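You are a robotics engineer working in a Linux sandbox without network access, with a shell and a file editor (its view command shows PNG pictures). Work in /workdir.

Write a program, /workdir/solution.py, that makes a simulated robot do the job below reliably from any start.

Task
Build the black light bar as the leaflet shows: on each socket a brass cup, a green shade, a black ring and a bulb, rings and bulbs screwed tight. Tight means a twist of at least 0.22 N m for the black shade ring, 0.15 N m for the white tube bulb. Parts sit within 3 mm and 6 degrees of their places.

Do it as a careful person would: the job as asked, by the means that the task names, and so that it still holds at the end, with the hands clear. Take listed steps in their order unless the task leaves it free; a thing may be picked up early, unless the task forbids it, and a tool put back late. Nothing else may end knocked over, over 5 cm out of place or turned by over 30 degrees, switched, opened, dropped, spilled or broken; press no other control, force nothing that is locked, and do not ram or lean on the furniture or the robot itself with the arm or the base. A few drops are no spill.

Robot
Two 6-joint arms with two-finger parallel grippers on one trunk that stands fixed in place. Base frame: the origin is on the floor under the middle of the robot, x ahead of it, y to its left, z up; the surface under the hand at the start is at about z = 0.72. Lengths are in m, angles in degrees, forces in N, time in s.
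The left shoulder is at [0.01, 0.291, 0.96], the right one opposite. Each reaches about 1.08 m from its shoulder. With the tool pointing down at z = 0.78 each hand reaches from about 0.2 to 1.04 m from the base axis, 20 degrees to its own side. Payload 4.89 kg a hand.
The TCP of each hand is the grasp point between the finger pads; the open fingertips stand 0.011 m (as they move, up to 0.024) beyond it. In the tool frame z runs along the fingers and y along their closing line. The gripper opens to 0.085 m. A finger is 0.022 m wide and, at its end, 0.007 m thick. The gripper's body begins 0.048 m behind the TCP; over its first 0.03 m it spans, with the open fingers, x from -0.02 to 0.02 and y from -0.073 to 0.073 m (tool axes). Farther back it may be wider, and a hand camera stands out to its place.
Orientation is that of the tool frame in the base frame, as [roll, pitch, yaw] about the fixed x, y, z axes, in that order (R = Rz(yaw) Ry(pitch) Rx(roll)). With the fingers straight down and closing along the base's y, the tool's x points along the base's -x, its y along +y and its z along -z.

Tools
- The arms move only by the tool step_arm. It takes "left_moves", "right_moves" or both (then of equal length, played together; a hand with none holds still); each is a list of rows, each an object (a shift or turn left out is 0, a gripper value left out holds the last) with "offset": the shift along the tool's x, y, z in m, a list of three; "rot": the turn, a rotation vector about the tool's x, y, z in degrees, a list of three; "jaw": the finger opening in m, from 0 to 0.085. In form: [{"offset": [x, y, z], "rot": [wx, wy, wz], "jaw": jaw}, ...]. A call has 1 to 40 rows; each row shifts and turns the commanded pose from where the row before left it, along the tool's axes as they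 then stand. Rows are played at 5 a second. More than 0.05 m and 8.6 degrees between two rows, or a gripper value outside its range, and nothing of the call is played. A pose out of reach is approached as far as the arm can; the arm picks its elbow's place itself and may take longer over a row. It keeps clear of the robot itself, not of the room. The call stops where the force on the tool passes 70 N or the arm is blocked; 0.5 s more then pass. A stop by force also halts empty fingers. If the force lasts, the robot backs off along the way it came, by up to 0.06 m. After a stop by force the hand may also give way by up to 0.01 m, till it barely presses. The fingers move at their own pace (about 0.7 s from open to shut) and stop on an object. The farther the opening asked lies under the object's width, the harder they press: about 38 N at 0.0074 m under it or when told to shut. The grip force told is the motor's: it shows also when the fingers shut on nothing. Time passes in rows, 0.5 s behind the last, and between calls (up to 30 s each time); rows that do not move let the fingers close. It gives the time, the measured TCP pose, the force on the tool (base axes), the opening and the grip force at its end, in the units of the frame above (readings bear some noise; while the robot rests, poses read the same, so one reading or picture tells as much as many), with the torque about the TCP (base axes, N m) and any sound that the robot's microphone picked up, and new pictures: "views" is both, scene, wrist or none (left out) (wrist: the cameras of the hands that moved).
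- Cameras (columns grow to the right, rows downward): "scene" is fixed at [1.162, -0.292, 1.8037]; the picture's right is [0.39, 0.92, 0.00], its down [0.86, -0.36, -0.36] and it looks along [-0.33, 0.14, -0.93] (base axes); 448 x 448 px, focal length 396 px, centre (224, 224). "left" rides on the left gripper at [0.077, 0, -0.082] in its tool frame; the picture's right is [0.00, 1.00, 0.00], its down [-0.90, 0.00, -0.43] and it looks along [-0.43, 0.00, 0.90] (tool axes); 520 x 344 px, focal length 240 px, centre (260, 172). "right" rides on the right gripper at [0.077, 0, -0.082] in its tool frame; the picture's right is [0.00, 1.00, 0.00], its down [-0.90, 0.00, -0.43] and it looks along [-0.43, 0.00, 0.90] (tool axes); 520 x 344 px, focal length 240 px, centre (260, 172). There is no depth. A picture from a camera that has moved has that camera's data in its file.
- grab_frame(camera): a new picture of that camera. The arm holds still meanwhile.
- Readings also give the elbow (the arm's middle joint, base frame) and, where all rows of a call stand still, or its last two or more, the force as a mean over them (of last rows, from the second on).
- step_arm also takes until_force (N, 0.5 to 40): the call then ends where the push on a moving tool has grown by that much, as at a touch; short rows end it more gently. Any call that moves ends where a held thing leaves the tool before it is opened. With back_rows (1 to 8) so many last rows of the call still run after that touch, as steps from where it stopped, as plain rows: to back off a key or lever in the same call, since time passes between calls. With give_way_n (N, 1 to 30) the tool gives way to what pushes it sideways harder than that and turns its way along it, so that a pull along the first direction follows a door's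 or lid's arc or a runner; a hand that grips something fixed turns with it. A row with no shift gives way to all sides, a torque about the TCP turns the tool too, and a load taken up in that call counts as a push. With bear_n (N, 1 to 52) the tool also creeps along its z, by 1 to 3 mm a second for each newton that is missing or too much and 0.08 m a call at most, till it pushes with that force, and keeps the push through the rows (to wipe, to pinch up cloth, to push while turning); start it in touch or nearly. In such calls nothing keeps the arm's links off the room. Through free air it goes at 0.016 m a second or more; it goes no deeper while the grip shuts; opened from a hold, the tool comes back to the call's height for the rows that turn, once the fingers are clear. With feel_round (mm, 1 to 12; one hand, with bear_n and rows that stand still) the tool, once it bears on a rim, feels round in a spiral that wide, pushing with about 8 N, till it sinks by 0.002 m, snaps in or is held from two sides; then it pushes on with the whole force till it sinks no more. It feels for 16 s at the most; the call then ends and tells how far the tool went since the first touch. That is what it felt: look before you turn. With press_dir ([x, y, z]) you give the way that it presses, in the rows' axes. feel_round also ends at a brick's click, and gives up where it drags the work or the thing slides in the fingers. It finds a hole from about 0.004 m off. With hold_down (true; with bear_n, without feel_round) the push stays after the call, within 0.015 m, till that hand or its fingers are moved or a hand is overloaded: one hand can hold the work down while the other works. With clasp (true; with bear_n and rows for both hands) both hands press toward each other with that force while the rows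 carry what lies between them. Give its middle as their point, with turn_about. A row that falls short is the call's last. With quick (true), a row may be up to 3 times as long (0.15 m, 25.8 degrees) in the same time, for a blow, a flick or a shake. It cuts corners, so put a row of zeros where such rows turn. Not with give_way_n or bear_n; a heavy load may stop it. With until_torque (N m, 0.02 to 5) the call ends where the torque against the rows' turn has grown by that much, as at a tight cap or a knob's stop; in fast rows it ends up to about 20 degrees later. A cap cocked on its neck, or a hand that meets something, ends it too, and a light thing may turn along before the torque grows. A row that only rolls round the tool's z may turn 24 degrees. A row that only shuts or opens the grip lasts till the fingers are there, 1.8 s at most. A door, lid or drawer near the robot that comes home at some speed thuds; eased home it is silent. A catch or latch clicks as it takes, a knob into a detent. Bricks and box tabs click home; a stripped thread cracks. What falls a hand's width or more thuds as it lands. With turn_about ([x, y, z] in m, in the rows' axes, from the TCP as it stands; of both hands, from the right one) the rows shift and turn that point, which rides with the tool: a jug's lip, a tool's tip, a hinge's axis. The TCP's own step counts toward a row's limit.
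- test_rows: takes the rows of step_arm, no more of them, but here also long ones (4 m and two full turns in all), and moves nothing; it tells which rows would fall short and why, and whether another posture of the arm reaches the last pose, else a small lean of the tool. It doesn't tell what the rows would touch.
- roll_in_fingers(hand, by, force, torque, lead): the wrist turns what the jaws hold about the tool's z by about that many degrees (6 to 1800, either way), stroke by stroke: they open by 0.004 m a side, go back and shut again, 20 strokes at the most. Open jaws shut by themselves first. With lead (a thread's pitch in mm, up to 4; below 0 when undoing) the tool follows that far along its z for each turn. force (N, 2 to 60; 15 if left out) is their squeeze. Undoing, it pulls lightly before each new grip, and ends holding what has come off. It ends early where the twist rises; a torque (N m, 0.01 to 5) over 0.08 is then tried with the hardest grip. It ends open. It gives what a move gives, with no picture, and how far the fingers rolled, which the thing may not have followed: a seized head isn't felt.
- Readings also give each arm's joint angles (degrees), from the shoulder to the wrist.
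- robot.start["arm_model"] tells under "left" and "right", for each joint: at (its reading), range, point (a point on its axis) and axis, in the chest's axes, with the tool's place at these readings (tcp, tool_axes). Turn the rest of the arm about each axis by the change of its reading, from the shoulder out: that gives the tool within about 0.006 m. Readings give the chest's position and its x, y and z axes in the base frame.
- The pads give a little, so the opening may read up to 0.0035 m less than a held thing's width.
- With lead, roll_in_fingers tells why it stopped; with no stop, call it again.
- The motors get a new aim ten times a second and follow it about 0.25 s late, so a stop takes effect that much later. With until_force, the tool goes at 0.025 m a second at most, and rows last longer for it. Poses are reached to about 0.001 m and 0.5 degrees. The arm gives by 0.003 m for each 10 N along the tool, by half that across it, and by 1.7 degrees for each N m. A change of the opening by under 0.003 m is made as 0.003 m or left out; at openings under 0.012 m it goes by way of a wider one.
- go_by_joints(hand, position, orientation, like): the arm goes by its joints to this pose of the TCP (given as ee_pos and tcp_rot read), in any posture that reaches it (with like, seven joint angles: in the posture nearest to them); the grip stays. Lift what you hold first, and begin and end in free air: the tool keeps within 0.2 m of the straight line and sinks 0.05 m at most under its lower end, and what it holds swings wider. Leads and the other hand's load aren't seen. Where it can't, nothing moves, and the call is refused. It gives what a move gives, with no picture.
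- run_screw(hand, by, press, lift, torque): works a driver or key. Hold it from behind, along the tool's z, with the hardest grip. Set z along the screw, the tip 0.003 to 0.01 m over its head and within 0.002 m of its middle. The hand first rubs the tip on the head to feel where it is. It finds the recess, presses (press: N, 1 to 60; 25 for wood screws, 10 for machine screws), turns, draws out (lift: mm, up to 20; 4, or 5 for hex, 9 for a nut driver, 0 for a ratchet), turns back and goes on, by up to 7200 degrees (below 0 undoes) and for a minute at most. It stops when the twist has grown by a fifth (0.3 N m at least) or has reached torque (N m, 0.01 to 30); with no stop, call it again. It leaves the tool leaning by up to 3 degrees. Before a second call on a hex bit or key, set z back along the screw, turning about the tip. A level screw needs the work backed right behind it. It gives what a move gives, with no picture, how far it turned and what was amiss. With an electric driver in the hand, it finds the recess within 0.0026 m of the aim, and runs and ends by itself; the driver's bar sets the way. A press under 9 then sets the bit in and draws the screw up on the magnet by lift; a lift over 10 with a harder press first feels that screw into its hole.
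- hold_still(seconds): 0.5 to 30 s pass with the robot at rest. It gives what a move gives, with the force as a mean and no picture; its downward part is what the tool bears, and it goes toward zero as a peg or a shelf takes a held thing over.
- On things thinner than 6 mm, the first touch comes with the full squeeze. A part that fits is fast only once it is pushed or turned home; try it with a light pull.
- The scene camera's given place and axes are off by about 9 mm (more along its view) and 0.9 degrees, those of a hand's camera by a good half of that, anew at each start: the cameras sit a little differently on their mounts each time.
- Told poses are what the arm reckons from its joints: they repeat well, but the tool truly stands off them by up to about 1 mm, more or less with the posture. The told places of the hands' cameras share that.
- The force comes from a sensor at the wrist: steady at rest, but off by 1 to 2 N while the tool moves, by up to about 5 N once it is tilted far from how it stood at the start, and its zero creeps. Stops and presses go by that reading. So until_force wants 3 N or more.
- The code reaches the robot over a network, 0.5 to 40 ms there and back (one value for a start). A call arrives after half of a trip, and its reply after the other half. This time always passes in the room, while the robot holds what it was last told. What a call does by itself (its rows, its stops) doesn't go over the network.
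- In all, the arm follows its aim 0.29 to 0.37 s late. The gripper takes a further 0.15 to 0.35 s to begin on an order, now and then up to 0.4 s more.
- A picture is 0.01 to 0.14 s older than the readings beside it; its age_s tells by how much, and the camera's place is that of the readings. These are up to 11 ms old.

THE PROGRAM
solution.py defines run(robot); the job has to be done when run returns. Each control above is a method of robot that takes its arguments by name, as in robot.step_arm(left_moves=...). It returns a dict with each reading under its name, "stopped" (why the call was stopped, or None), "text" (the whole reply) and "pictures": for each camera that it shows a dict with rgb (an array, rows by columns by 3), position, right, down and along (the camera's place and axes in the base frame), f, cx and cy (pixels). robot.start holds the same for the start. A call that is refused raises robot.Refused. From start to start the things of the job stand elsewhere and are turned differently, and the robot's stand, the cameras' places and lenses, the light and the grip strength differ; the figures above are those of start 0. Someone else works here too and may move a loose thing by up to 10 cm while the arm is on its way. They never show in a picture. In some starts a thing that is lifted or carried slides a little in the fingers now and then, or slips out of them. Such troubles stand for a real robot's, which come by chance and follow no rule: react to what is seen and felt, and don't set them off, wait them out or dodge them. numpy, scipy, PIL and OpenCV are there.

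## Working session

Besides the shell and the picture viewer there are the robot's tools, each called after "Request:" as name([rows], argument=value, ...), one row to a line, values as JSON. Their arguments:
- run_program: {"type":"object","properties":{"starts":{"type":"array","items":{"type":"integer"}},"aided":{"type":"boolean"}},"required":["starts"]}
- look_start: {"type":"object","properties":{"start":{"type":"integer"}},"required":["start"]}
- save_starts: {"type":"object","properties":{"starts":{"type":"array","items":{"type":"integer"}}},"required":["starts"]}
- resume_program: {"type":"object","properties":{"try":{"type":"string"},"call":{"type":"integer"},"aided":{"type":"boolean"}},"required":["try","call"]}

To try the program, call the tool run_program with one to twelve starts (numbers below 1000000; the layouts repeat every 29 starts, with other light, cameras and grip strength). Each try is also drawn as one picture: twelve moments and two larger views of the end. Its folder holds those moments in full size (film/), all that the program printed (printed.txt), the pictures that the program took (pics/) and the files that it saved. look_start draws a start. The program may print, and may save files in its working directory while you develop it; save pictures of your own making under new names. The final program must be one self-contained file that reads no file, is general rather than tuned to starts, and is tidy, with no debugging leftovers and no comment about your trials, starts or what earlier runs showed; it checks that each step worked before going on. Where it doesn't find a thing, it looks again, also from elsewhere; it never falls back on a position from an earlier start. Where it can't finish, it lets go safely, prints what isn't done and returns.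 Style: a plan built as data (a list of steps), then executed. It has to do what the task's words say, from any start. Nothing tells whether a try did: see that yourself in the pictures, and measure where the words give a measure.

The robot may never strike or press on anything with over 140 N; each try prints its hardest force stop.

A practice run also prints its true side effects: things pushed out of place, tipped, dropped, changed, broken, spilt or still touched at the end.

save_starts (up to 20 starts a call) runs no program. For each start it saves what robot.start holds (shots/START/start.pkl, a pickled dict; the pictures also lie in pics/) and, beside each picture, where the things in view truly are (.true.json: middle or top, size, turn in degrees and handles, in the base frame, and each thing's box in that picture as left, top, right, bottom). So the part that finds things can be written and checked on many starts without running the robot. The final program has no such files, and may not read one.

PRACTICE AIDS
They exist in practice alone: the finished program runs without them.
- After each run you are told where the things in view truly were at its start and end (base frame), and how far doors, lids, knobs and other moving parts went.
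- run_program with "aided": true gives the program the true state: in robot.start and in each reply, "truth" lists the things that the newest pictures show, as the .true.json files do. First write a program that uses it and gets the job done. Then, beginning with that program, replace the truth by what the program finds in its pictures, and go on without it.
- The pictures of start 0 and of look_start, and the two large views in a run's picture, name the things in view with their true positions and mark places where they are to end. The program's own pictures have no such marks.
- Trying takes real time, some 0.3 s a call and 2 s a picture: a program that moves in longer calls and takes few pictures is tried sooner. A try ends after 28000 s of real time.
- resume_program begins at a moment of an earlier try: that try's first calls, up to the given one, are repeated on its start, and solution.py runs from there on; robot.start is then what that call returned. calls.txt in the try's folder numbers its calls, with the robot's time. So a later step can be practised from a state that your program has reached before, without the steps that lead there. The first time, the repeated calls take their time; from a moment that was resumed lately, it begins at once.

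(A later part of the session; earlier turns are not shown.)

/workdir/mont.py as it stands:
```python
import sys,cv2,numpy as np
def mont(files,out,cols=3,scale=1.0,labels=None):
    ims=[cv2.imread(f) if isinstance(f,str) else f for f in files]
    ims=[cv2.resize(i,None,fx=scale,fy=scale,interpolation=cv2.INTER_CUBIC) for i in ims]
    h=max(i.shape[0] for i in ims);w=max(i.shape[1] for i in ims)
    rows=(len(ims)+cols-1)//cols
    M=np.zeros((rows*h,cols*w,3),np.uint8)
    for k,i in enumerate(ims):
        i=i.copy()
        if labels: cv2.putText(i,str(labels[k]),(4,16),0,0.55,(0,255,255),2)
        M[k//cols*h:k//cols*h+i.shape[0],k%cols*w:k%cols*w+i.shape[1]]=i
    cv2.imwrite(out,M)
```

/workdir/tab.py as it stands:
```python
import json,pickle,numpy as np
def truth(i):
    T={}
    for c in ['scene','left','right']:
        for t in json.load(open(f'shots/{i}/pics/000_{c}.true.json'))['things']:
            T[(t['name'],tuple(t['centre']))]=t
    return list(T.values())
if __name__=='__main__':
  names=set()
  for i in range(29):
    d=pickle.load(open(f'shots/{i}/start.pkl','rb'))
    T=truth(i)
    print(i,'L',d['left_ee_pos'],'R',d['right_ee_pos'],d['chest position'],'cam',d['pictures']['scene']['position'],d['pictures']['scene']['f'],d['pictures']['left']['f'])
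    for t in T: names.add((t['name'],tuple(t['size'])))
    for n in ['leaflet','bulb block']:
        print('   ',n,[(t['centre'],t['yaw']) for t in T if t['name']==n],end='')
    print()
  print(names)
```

```bash
cd /workdir && cat src/g_job.py hooks/dev.py hooks/resume.py build.py
```

```text
# -------------------------------------------------------------------------- the job

class Job:
    """The steps of the job. Each checks its own result, raises Trouble if it isn't right, and may be tried again."""

    def __init__(self, robot):
        start = robot.start
        arms = [Arm(side, np.add(start["arm_model"][side]["point"][0], start["chest position"])) for side in ("left", "right")]
        self.rig, self.room = Rig(robot), Room(arms)
        self.hands = [Hand(self.rig, self.room, arm) for arm in arms]
        self.eyes, self.planner = Eyes(self.rig, self.room, self.hands), Planner(self.room)
        self.calibrated = False

    def hand_of(self, arm):
        """The hand of an arm, the other arm having made way for it."""
        hand = self.hands[self.room.arms.index(arm)]
        make_way(self.hands, hand)
        return hand

    def clear_view(self):
        parked = Arm.PARKED
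        for hand in self.hands:
            rise = hand.arm.tool(parked)[2, 3] - hand.pose[2, 3]
            hand.line(shift(max(rise, 0) * Z) @ hand.pose)
            hand.sweep([hand.joints, parked])

    def survey(self):
        self.eyes.survey()

    def calibrate(self):
        self.eyes.calibrate(self.planner)
        self.calibrated = True
        if self.eyes.missing():
            self.eyes.take_stock(self.planner)

    def make_room(self):
        """Move the parts that would be out of reach behind the shades."""
        for _ in range(2 * len(SOCKETS)):
            move = self.planner.early_move()
            if not move:
                return
            self.carry(move)

    def fit(self, kind, socket):
        for _ in range(8):
            if self.room.on(socket, kind):
                return
            self.carry(self.planner.next_move(kind, socket))
        raise Trouble(f"no {kind} got to its socket")

    def carry(self, move):
        """Make one carry, unless a close look at the part shows that it has to be planned anew."""
        hand, before = self.hand_of(move.arm), move.thing.pose
        hand.set_jaw(move.grasp.opening)
        hand.travel(table_tracks(move.pick[None])[0, -1])
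        self.eyes.look_round(hand, move.thing)
        move = move.thing in self.room.things and gap(before, move.thing.pose)[0] < 0.015 and self.planner.kept(move, before)
        if move:
            self.take(hand, move)
            if move.socket is None:
                self.put_down(hand, move.drop)
            else:
                self.put_on(hand, move.socket, move.drop)

    def take(self, hand, move):
        pick, _, near, hover = table_tracks(move.pick[None])[0]
        hand.line(near)
        if hand.feel(pick, 7):
            if gap(hand.pose, pick)[0] > 0.003:
                raise Trouble(f"the fingers met something on the way down to the {move.thing.kind}")
            hand.line(shift(0.001 * way_out(pick)) @ hand.pose)
        hand.grip(move.thing, move.grasp, pick)
        hand.line(hover, 0.01)

    def put_down(self, hand, drop):
        """Lay the held part on the table."""
        thing = hand.held
        drop, near, _, hover = table_tracks(drop[None])[0]
        hand.travel(hover)
        hand.line(near, 0.01)
        hand.feel(shift(-0.003 * Z) @ drop, 5)
        hand.release(hand.grasp.opening)
        thing.pose = resting(thing)
        hand.line(hover, 0.01)

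    def put_on(self, hand, socket, drop):
        """Set the held part on a socket, let go, and see that it sits there."""
        thing, part = hand.held, PARTS[hand.held.kind]
        for _ in range(3):
            hand.travel(self.planner.socket_view(hand, socket_tracks(thing.kind, drop[None])[0, -1], socket))
            view = hand.look()
            self.eyes.refit_hold(view, hand)
            if self.eyes.refit_bar(view) < LIKELY:
                raise Trouble("the socket is not where it was")
            cost, drop = self.planner.set_on(hand.arm, thing, hand.hold, socket, like=drop)
            if not np.isfinite(cost):
                raise Trouble(f"the {thing.kind} has shifted too far in the fingers")
            hover = socket_tracks(thing.kind, drop[None])[0, -1]
            hand.travel(hover)
            if self.insert(hand, drop):
                break
            hand.line(shift((hover[2, 3] - hand.pose[2, 3]) * Z) @ hand.pose, 0.008)
        else:
            raise Trouble(f"the {thing.kind} doesn't go onto its socket")
        hand.release(release_opening(thing.kind))
        thing.pose, thing.socket = self.room.seat(socket, part.set_down), socket
        hand.line(hover, 0.008)
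        self.check_seat(hand, thing, part.set_down)

    def insert(self, hand, drop):
        """Lower the held part, feeling for the opening if it meets the rim; returns whether it went in."""
        depth = SOCKET_TOP - PARTS[hand.held.kind].set_down
        hand.line(shift((depth + 0.006) * Z) @ drop, 0.005)
        hand.feel(shift(-0.002 * Z) @ drop, 6)
        if hand.pose[2, 3] - drop[2, 3] > 0.003:
            hand.play([Hand.STILL] * 5, bear_n=8, feel_round=5, press_dir=(-hand.pose[2, :3]).tolist())
        return hand.pose[2, 3] - drop[2, 3] < depth - 0.006

    def check_seat(self, hand, thing, height):
        agreement, found, tilt = self.eyes.seating(hand.look(), thing)

    def tighten(self, kind, socket):
        """Screw a part down until the twist rises, and make sure that it went all the way."""
        thing, part = self.room.on(socket, kind), PARTS[kind]
        arm, tool = self.planner.over_socket(thing, self.room.arms)
        hand = self.hand_of(arm)
        hand.set_jaw(part.width + 0.01)
        hand.travel(shift(0.035 * Z) @ tool)
        self.eyes.refit_bar(hand.look())
        _, tool = self.planner.over_socket(thing, [arm])
        hand.line(shift(0.025 * Z) @ tool, 0.008)
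        if hand.feel(tool, 7):
            raise Trouble(f"the fingers met something on the way down to the {kind}")
        reply = self.rig.call("roll_in_fingers", hand=hand.side, by=1260, force=18, torque=part.twist, lead=part.pitch)
        thing.pose = self.room.seat(socket, part.home)
        hand.line(shift(0.044 * Z) @ hand.pose, 0.008)
        self.check_seat(hand, thing, part.home)

    def withdraw(self):
        for hand in self.hands:
            hand.park()

    def let_go(self):
        """After trouble: get the fingers clear, and lay down what they hold."""
        for hand in self.hands:
            if not hand.held:
                hand.set_jaw(min(hand.opening + 0.004, 0.085))
            hand.back_off()
            if hand.held:
                self.eyes.refit_hold(hand.look(), hand)
                self.put_down(hand, self.planner.set_down(hand.arm, hand.held, hand.grasp._replace(pose=hand.hold)))

    def recover(self):
        self.let_go()
        if self.calibrated:
            self.eyes.take_stock(self.planner)


def resting(thing):
    """The pose in which a part that is let go just over the table comes to rest."""
    spot = shift(thing.middle * (1, 1, 0))
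    if thing.axis[2] > 0.8:
        return spot @ STANDING
    return spot @ turn(Z, np.degrees(np.arctan2(thing.axis[1], thing.axis[0]))) @ lying(thing.kind)


class Step(NamedTuple):
    title: str
    action: object
    arguments: tuple = ()


def build_plan():
    """The leaflet's order: all cups, all shades, the rings, the bulbs."""
    plan = [Step("move the arms out of the view", Job.clear_view),
            Step("find the bar and the parts", Job.survey),
            Step("calibrate the cameras", Job.calibrate)]
    for kind, part in PARTS.items():
        if kind == "shade":
            plan.append(Step("move the parts that the shades would shut in", Job.make_room))
        for socket in range(len(SOCKETS)):
            plan.append(Step(f"put a {kind} on socket {socket + 1}", Job.fit, (kind, socket)))
            if part.pitch:
                plan.append(Step(f"screw the {kind} on socket {socket + 1} tight", Job.tighten, (kind, socket)))
    return plan + [Step("move the hands clear", Job.withdraw)]


def attempt(job, step, tries=5):
    """Do a step, recovering from trouble between tries; returns whether it is done."""
    for number in range(tries):
        try:
            if number:
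                job.recover()
            step.action(job, *step.arguments)
            return True
        except Trouble as trouble:
            print(f"Trouble with '{step.title}': {trouble}.")
    return False


def run(robot):
    job, plan = Job(robot), build_plan()
    for index, step in enumerate(plan):
        if not attempt(job, step):
            for action in (job.let_go, job.withdraw):
                try:
                    action()
                except Trouble as trouble:
                    print(f"While letting go: {trouble}.")
            print("Not done: " + "; ".join(left.title for left in plan[index:]) + ".")
            return
    print("The light bar is built.")
# development hook: logs to log.txt, pickles views; never part of the final program
import pickle,time,functools,sys
np.set_printoptions(precision=4,suppress=True,linewidth=200)
_LOG=open('log.txt','w');_T0=time.time();_S={'truth':[],'n':0,'job':None,'pic':0}
_NAMES={'brass socket cup':'cup','green enamel shade':'shade','black shade ring':'ring','white tube bulb':'bulb','bulb block':'block','leaflet':'leaflet','black light bar':'bar'}
def log(*a):
    j=_S['job'];print(f"[{_S['n']} {j.rig.readings.get('time_s',0):.0f}s/{time.time()-_T0:.0f}]",*a,file=_LOG,flush=True)
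def terr(t):
    c=[x for x in _S['truth'] if _NAMES.get(x['name'])==t.kind]
    if not c: return '-'
    x=min(c,key=lambda x:np.linalg.norm(np.array(x['centre'])-t.middle))
    return f"{np.round((t.middle-x['centre'])*1000,1)} tilt {angle(t.axis,Z):.0f}/{x['tilt']}"
_call=Rig.call
def call(self,control,**kw):
    r=_call(self,control,**kw);_S['n']+=1
    if r.get('pictures'):
        _S['truth']=r.get('truth',[]);_S['lastpics']=r['pictures']
    if r['stopped'] or control=='roll_in_fingers' or 'sound' in str(r.keys()):
        s=kw.get('hand') or ('left' if 'left_moves' in kw else 'right')
        log('   ',control,{k:v for k,v in kw.items() if not k.endswith('moves') and k!='press_dir'},(r['stopped'] or '').replace('the force on the tool changed by as much as was asked','TOUCH').split('; the commanded')[0],r.get(s+'_ee_pos'),r.get(s+'_tcp_rot'),'F',r.get(s+'_wrist_force'),'jaw',r.get(s+'_opening'),{k:v for k,v in r.items() if not k.startswith(('left','right','chest','pictures','text','truth','time_s','stopped'))})
    return r
Rig.call=call
_vinit=View.__init__
def vinit(self,picture,mount,shields):
    _vinit(self,picture,mount,shields);j=_S['job'];self.n=_S['n']
    pickle.dump(dict(picture=picture,mount=mount.pose,shields=shields,truth=_S['truth'],things=[(t.kind,t.pose,t.socket) for t in j.room.things],
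        hands=[(h.side,h.pose,h.opening,h.held and j.room.things.index(h.held),h.hold) for h in j.hands]),open(f"view{_S['n']:04d}.pkl",'wb'))
View.__init__=vinit
_jinit=Job.__init__
def jinit(self,robot): _jinit(self,robot);_S['job']=self
Job.__init__=jinit
def wrap(cls,name,after):
    f=getattr(cls,name)
    @functools.wraps(f)
    def g(*a,**k):
        r=f(*a,**k);after(r,*a,**k);return r
    setattr(cls,name,g)
def _room(r,e,*a):
    for t in e.room.things: log('   ',t.kind,t.middle,f'{e.views[0].agreement(t,e.room.things):.2f}',terr0(t))
    log('   table',e.table.sides,e.table.ends,[(b.pose[1,3].round(3),b.half[2]) for b in e.room.bounds])
    for m in [e.mount]+[h.mount for h in e.hands]: log('   mount',m.pose[:3,3]*1000,Rotation.from_matrix(m.pose[:3,:3]).as_rotvec(degrees=True))
def terr0(t):
    k=_S['truth'];_S['truth']=_S.get('t0',[]);r=terr(t);_S['truth']=k;return r
wrap(Eyes,'overview',lambda r,e:_S.update(t0=_S['truth']))
wrap(Eyes,'survey',_room);wrap(Eyes,'calibrate',_room)
wrap(Eyes,'refit',lambda r,e,v,t,l:log('    refit',t.kind,r,f'{v.agreement(t,e.room.things):.2f}',t.middle,terr(t)))
wrap(Eyes,'refit_bar',lambda r,e,v:log('    bar',f'{r:.2f}',e.room.bar.middle,f'{np.degrees(np.arctan2(*e.room.bar.pose[1::-1,0])):.2f}'))
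def _hold(r,e,v,h):
    nom=Thing(h.held.kind,h.pose@np.linalg.inv(_S['hold0']))
    log('    hold',h.held.kind,f'{r:.2f}','slide',(h.held.middle-nom.middle)@h.pose[:3,:3]*1000,f'{angle(h.held.axis,nom.axis):.1f}deg','err',terr(h.held))
wrap(Eyes,'refit_hold',_hold)
wrap(Eyes,'seating',lambda r,e,v,t:log('    seating',t.kind,np.round(r,4),terr(t)))
wrap(Planner,'next_move',lambda m,*a:log('  move',m.thing.kind,m.thing.middle,m.arm.side,f'cost {m.cost:.1f} pitch {angle(m.pick[:3,2],-Z):.0f} open {m.grasp.opening:.3f} socket',m.socket))
wrap(Planner,'early_move',lambda m,*a:m and log('  early',m.thing.kind,m.thing.middle,m.arm.side,f'cost {m.cost:.1f}',m.drop[:3,3]))
wrap(Hand,'grip',lambda r,h,t,g,p:(log('    grip',h.opening),_S.update(hold0=h.hold)))
wrap(Job,'insert',lambda r,j,h,d:log('    insert',r,(h.pose[:3,3]-d[:3,3])*1000,h.reading('wrist_force')))
_attempt=attempt
def attempt(job,step,tries=5):
    log(step.title);return _attempt(job,step,tries)
_print=print
def print(*a,**k):
    if not k: log('!!!',*a)
    _print(*a,**k)
# development: continue from the state of an earlier run
import glob as _glob,re as _re
def restore(job,rdir,call):
    def ld(f): d=pickle.load(open(f,'rb'));d['n']=int(_re.findall(r'(\d+)\.pkl',f)[0]);return d
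    ds=[ld(f) for f in sorted(_glob.glob(f'/workdir/runs/{rdir}/view*.pkl'))];_S['n']=call
    first=[d for d in ds if np.abs(d['mount']-np.eye(4)).max()>0 and d['picture']['rgb'].shape[1]!=448][0]
    last=[d for d in ds if d['n']<=max(call,first['n'])][-1]
    for d in ds:
        p=d['picture']
        if p['rgb'].shape[1]==448: job.eyes.mount.pose=d['mount'];continue
        k=int(np.argmin([np.linalg.norm(h[1][:3,3]-p['position']) for h in d['hands']]));h=job.hands[k]
        if np.abs(d['mount']-np.eye(4)).max()>0: h.mount.pose=d['mount']
        h.view=View.__new__(View);_vinit(h.view,p,h.mount,d['shields']);h.camera=np.linalg.inv(d['hands'][k][1])@h.view.told
    job.eyes.views=[]
    for d,m in zip(ds[:3],[job.eyes.mount]+[h.mount for h in job.hands]):
        v=View.__new__(View);_vinit(v,d['picture'],m,d['shields']);job.eyes.views.append(v)
    job.room.things=[Thing(*t) for t in first['things']];job.eyes.map_table();job.room.things=[Thing(*t) for t in last['things']]
    job.calibrated=True
import glob,sys
src=''.join(open(f).read() for f in sorted(glob.glob('/workdir/src/*.py')))
open('/workdir/prog.py','w').write(src)
if len(sys.argv)>1:
    open('/workdir/solution.py','w').write(src+''.join('\n\n'+open(f).read() for f in sys.argv[1:] if f!='final'))
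```

```bash
cd /workdir && cat world.py tplan.py vw.py && ls runs start0/pics shots/0 shots/0/pics
```

```text
# offline helpers: rooms from the truth
import pickle,numpy as np
from prog import *
from tab import truth
np.set_printoptions(precision=4,suppress=True,linewidth=200)
NAMES={'brass socket cup':'cup','green enamel shade':'shade','black shade ring':'ring','white tube bulb':'bulb','bulb block':'block','leaflet':'leaflet'}
FLIP=(6,11,12,19,27)
def true_thing(t,flip=False):
    k=NAMES.get(t['name']);c=np.array(t['centre'],float)
    if k is None: return None
    if k=='bulb' and t['tilt']>45:
        return Thing(k,shift((c[0],c[1],0))@turn(Z,t['yaw']-90)@lying(k))
    if k=='block': return Thing(k,shift((c[0],c[1],TABLE))@turn(Z,t['yaw']+90))
    if k=='leaflet': return Thing(k,shift((c[0],c[1],TABLE))@turn(Z,t['yaw']))
    return Thing(k,shift(c-KINDS[k].middle*Z))
def true_room(i):
    d=pickle.load(open(f'/workdir/shots/{i}/start.pkl','rb'))
    arms=[Arm(s,np.array(d['arm_model'][s]['point'][0] if isinstance(d['arm_model'][s],dict) and 'point' in d['arm_model'][s] else d['arm_model'][s]['joints'][0]['point'])+d['chest position']) for s in ('left','right')]
    room=Room(arms);T=truth(i)
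    room.things=[x for x in (true_thing(t) for t in T) if x]
    return room,T,d
if __name__=='__main__':
    d=pickle.load(open('shots/0/start.pkl','rb'));print(d.keys());print(d['arm_model']['left'])
    for i in range(29):
        T=truth(i);print(i,[(t['name'],t['centre'],t['yaw']) for t in T if t['name'] not in NAMES or t['name'] in('bulb block','leaflet')],len([t for t in T if NAMES.get(t['name']) in PARTS]))
BAR={}
def true_bar(i,T):
    for t in T:
        if t['name']=='black light bar': return np.array(t['centre'][:2]),t['yaw']
    b=[t for t in T if t['name']=='bulb block'][0]['centre']
    return np.array({1:(.85,-.21),17:(.85,-.11),23:(.8,-.11)}.get(i,(b[0]+.07,b[1]-.3))),90
def full_room(i):
    d=pickle.load(open(f'/workdir/shots/{i}/start.pkl','rb'))
    arms=[Arm(s,np.array(d['arm_model'][s]['point'][0])+d['chest position']) for s in ('left','right')]
    room=Room(arms);T=truth(i)
    room.things=[x for x in (true_thing(t) for t in T) if x]
    c,yaw=true_bar(i,T)
    bar=Thing('bar',shift((*c,TABLE))@turn(Z,yaw));room.things.append(bar)
    room.bounds=[Box((.5,2,2),bar.pose@shift((-.53-.5,0,0))),Box((.5,2,.1),bar.pose@shift((.55+.5,0,0))),Box((.5,2,.3),bar.pose@shift((.74+.5,0,0)))]
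    g=np.stack(np.meshgrid(np.arange(-.43,.48,.02),np.arange(-.12,.46,.02),[0]),-1).reshape(-1,3)
    room.spots=place(bar.pose,g)*(1,1,0)
    return room
def why(room,arm,tool,hand,without=()):
    q=arm.joints(tool)
    if not arm.in_range(q): return f'range {np.round(q)}'
    c,r,own=arm.balls(q,hand);res=[(own,'own',-1),]
    def add(d,name): k=int(np.argmin(d));res.append((d[k],name,k-19))
    add(c[:,2]-TABLE-r,'table')
    for n,b in enumerate(room.bounds): add(b.distance(c)-r,f'bound{n}')
    for t in room.things:
        if t not in without: add(t.distance(c)-r,t.kind)
    res.sort(key=lambda x:x[0])
    return f'{np.round(q)} '+' '.join(f'{n}:{k}:{d*1000:.1f}' for d,n,k in res[:3])
def draw(view,things,scale=2,known=None):
    im=cv2.resize(np.clip(view.rgb,0,255).astype(np.uint8)[...,::-1],None,fx=scale,fy=scale,interpolation=cv2.INTER_CUBIC).copy()
    for t in things:
        m=view.match(t,things if known is None else known,2)
        good=(m.weights>.3)&(abs(m.misses())<1)
        for p,g in zip((view.pixels(place(t.pose,m.points))+.5)*scale,good):
            x,y=int(p[0]),int(p[1]);im[max(y-scale//3,0):y+1+scale//3,max(x-scale//3,0):x+1+scale//3]=(0,255,0) if g else (0,0,255)
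    return im
def arm_shields(room,d):
    cs,rs=[],[]
    for a in room.arms:
        p=frame(Rotation.from_euler('xyz',d[a.side+'_tcp_rot'],degrees=True).as_matrix(),d[a.side+'_ee_pos'])
        c,r,_=a.balls(a.joints(p),hand_balls(.085));cs.append(c);rs.append(r)
    return np.concatenate(cs),np.concatenate(rs)
from world import *
import sys,time
for i in map(int,sys.argv[1:]):
    room=full_room(i);P=Planner(room);t0=time.time();out=[]
    try:
      for kind in PARTS:
        for n in range(6 if kind=='shade' else 0):
            m=P.early_move()
            if not m: break
            m.thing.pose=m.drop@np.linalg.inv(m.grasp.pose);out.append(f"EARLY{m.thing.kind[0]}{m.arm.side[0].upper()}{m.cost:.1f}")
        for s in range(3):
            for n in range(4):
                m=P.next_move(kind,s)
                pitch=angle(m.pick[:3,2],-Z)
                hand=hand_balls(m.grasp.opening)
                a=m.arm
                h1=a.joints(table_tracks(m.pick[None])[0,-1]);room.route(a,a.PARKED,h1,hand)
                m.thing.pose=m.drop@np.linalg.inv(m.grasp.pose)
                out.append(f"{kind[0]}{a.side[0].upper()}{m.cost:.1f}/{pitch:.0f}"+('*' if m.socket is None else ''))
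                if m.socket is not None: m.thing.socket=s;break
            if PARTS[kind].pitch:
                a,tool=P.over_socket(m.thing,room.arms);l=angle(tool[:3,2],-Z);out[-1]+=f"[{a.side[0]}{l:.0f}]"
                m.thing.pose=room.seat(s,PARTS[kind].home)
    except Trouble as e: out.append('!!! '+str(e))
    print(i,f'{time.time()-t0:.0f}s',' '.join(out),flush=True)
# load pickled views of a run
import pickle,glob,sys,re
from world import *
from mont import mont
def rundir(r):
    a=str(r).split("_");return glob.glob(f"/workdir/runs/{int(a[0]):03d}_start"+(a[1] if a[1:] else "*"))[0]
def load(r,n,mount=None):
    d=pickle.load(open(f'{rundir(r)}/view{n:04d}.pkl','rb'))
    v=View(d['picture'],mount or Mount(d['mount']),d['shields']);v.n=n;v.d=d
    v.things=[Thing(k,p,s) for k,p,s in d['things']]
    return v
def nums(r): return sorted(int(re.findall(r'(\d+)\.pkl',f)[0]) for f in glob.glob(f'{rundir(r)}/view*.pkl'))
def raw(v,scale=1): return cv2.resize(np.asarray(v.d['picture']['rgb'],np.uint8)[...,::-1],None,fx=scale,fy=scale,interpolation=cv2.INTER_CUBIC)
def crop(im,v,p,half,scale):
    c=((v.pixels(p)+.5)*scale).astype(int);h=half*scale
    return cv2.copyMakeBorder(im,h,h,h,h,cv2.BORDER_CONSTANT)[max(c[1],0):max(c[1],0)+2*h,max(c[0],0):max(c[0],0)+2*h]
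if __name__=='__main__':
    r=sys.argv[1];ns=[int(a) for a in sys.argv[2:] if a.isdigit()];sc=2 if len(ns)<=2 else 1
    vs=[load(r,n) for n in ns]
    mont([raw(v,sc) if 'raw' in sys.argv else draw(v,v.things,sc) for v in vs],'v/a.png',1 if sc==2 else 3 if len(ns)>4 else 2,labels=ns)
runs:
003_start12
004_start12
005_start12
006_start12
007_start12
008_start12
009_start12
010_start12
011_start12
012_start12
013_start12
014_start12
015_start14
016_start14
017_start0
017_start3
017_start6
018_start0
019_start0
020_start0
021_start0
022_start0
023_start0

shots/0:
pics
start.pkl

shots/0/pics:
000_left.json
000_left.png
000_left.true.json
000_right.json
000_right.png
000_right.true.json
000_scene.json
000_scene.png
000_scene.true.json

start0/pics:
000_left.json
000_left.png
000_right.json
000_right.png
000_scene.json
000_scene.png
```

View /workdir/start0/pics/000_scene.png

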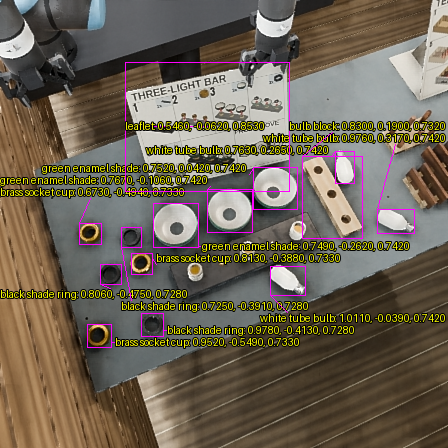

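```bash
cd /workdir && grep -h "roll_in\|insert" runs/017_start6/log.txt | cut -c1-330; echo; grep -h "roll_in\|insert" runs/02[0-3]*/log.txt | cut -c1-300 | head -30; cat hooks/x.py; tail -30 runs/017_start6/printed.txt
```

```text
[51 187s/114]     insert True [-0.0753 -0.357   0.1908] [-0.5  0.   0. ]
[66 227s/136]     insert True [ 0.9908  0.2277 -0.1265] [ 0.  -0.8 -0.5]
[82 270s/159]     insert True [ 0.973   1.4451 -0.4815] [-0.8 -1.5 -1.2]
[97 310s/181]     insert True [-0.0865 -0.0322 -0.9885] [0.2 0.4 0.7]
[112 344s/199]     insert True [ 0.1784 -0.6896 -0.9472] [-0.2  1.   2.3]
[128 390s/220]     insert True [-0.2223 -0.0737 -1.4675] [-0.8 -0.5  0.4]
[145 443s/246]     insert True [0.1678 0.1042 0.0849] [-1.  -0.9 -1.6]
[154 522s/294]     roll_in_fingers {'hand': 'left', 'by': 1260, 'force': 18, 'torque': 0.42, 'lead': 3.0}  [0.4991, -0.0397, 0.8049] [-180.0, -0.6, -5.4] F [0.2, 0.1, -1.2] jaw 0.0687 {'fingers rolled': 990.0, 'strokes': 7}
[169 566s/312]     insert True [ 0.2289 -0.0808 -0.2569] [ 0.  -0.4 -1.2]
[180 664s/383]     roll_in_fingers {'hand': 'right', 'by': 1260, 'force': 18, 'torque': 0.42, 'lead': 3.0} the twist at the wrist rose to the torque asked for [0.4992, 0.1115, 0.804] [-179.7, -0.8, 145.6] F [0.4, 0.0, -0.7] jaw 0.068 {'fingers rolled': 1063.0, 'strokes': 8}
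[196 707s/405]     insert True [ 0.1023 -0.1348 -0.2759] [-0.5 -0.5 -0.9]
[206 805s/478]     roll_in_fingers {'hand': 'right', 'by': 1260, 'force': 18, 'torque': 0.42, 'lead': 3.0} the twist at the wrist rose to the torque asked for [0.4988, 0.2613, 0.8042] [179.6, -0.4, 148.0] F [-1.2, 0.5, -0.2] jaw 0.0685 {'fingers rolled': 1063.0, 'strokes': 8}
[222 859s/506]     insert True [ 1.1408 -0.122   1.1343] [-0.1  0.9 -2.2]
[233 947s/561]     roll_in_fingers {'hand': 'left', 'by': 1260, 'force': 18, 'torque': 0.32, 'lead': 3.6}  [0.499, -0.04, 0.8519] [-179.4, 0.0, -6.5] F [0.3, 0.2, -0.8] jaw 0.0648 {'fingers rolled': 990.0, 'strokes': 7}
[251 1015s/611]     insert True [ 0.0784 -0.0205 -0.2161] [ 3.2  3.8 10.7]
[262 1123s/692]     roll_in_fingers {'hand': 'right', 'by': 1260, 'force': 18, 'torque': 0.32, 'lead': 3.6} the twist at the wrist rose to the torque asked for [0.499, 0.1108, 0.8508] [-179.8, 0.1, -150.4] F [0.1, 0.4, 0.7] jaw 0.0652 {'fingers rolled': 1057.0, 'strokes': 9}
[295 1236s/754]     insert True [-0.0087 -0.811  -0.9756] [ 1.8 -0.2 -0.1]
[306 1340s/825]     roll_in_fingers {'hand': 'right', 'by': 1260, 'force': 18, 'torque': 0.32, 'lead': 3.6} the twist at the wrist rose to the torque asked for [0.4992, 0.261, 0.8522] [-179.5, -0.5, 149.1] F [-0.6, 0.7, 0.3] jaw 0.0657 {'fingers rolled': 1063.0, 'strokes': 8}

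[50 182s/22]     insert True [ 1.595  -1.6696  0.7251] [ 3.3 -2.7 -1.1]
[76 269s/60]     insert True [ 1.7621 -0.1403  3.5889] [-1.9 -3.6  1.2]
[276 1054s/74]     roll_in_fingers {'hand': 'left', 'by': 1260, 'force': 18, 'torque': 0.42, 'lead': 3.0} the twist at the wrist rose to the torque asked for [0.8986, 0.0379, 0.8003] [179.9, 2.5, -174.9] F [-0.2, 0.3, 0.5] jaw 0.0665 {'fingers rolled': 91.0, 'strokes': 4}
[234 952s/30]     roll_in_fingers {'hand': 'left', 'by': 1260, 'force': 18, 'torque': 0.42, 'lead': 3.0} the twist at the wrist rose to the torque asked for [0.8986, 0.0378, 0.8003] [-179.7, 2.9, -174.7] F [-0.5, 0.5, 0.8] jaw 0.0665 {'fingers rolled': 91.0, 'strokes': 4}
[291 1096s/104]     insert True [ 0.3271 -0.9479 -1.6253] [ 0.6 -2.4  0.1]
[311 1166s/149]     insert True [0.7768 0.6731 0.6501] [9.5 3.6 4.3]
[329 1217s/173]     insert True [ 0.3312  0.3618 -2.2949] [ 3.3 -4.6 -0.1]
[241 950s/21]     insert True [-0.2907 -0.2216 -0.166 ] [-2.  -0.9  3. ]
[275 1078s/113]     insert True [ 2.7978 -0.5958  3.4458] [-0.2 -0.8  7.2]
[293 1127s/144]     insert True [-0.0186  0.4415  1.2964] [-2.4 -0.9  0.8]
def run(robot):
    job=Job(robot);restore(job,'017_start0',226)
    bulbs=job.room.loose('bulb')
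    def near(p): return min(bulbs,key=lambda t:np.linalg.norm(t.middle[:2]-p))
    A,B,C=near((.763,.265)),near((.976,.317)),near((.61,-.365))
    for t,s in ((B,0),(A,2),(C,1)):
        for k in range(4):
            if t.socket is None:
                m=job.planner.direct(t,s,job.room.arms) or job.planner.aside(t,s,job.room.arms);log('go',t.middle,m.arm.side,m.socket,m.cost);job.carry(m)
The light bar is built.
```

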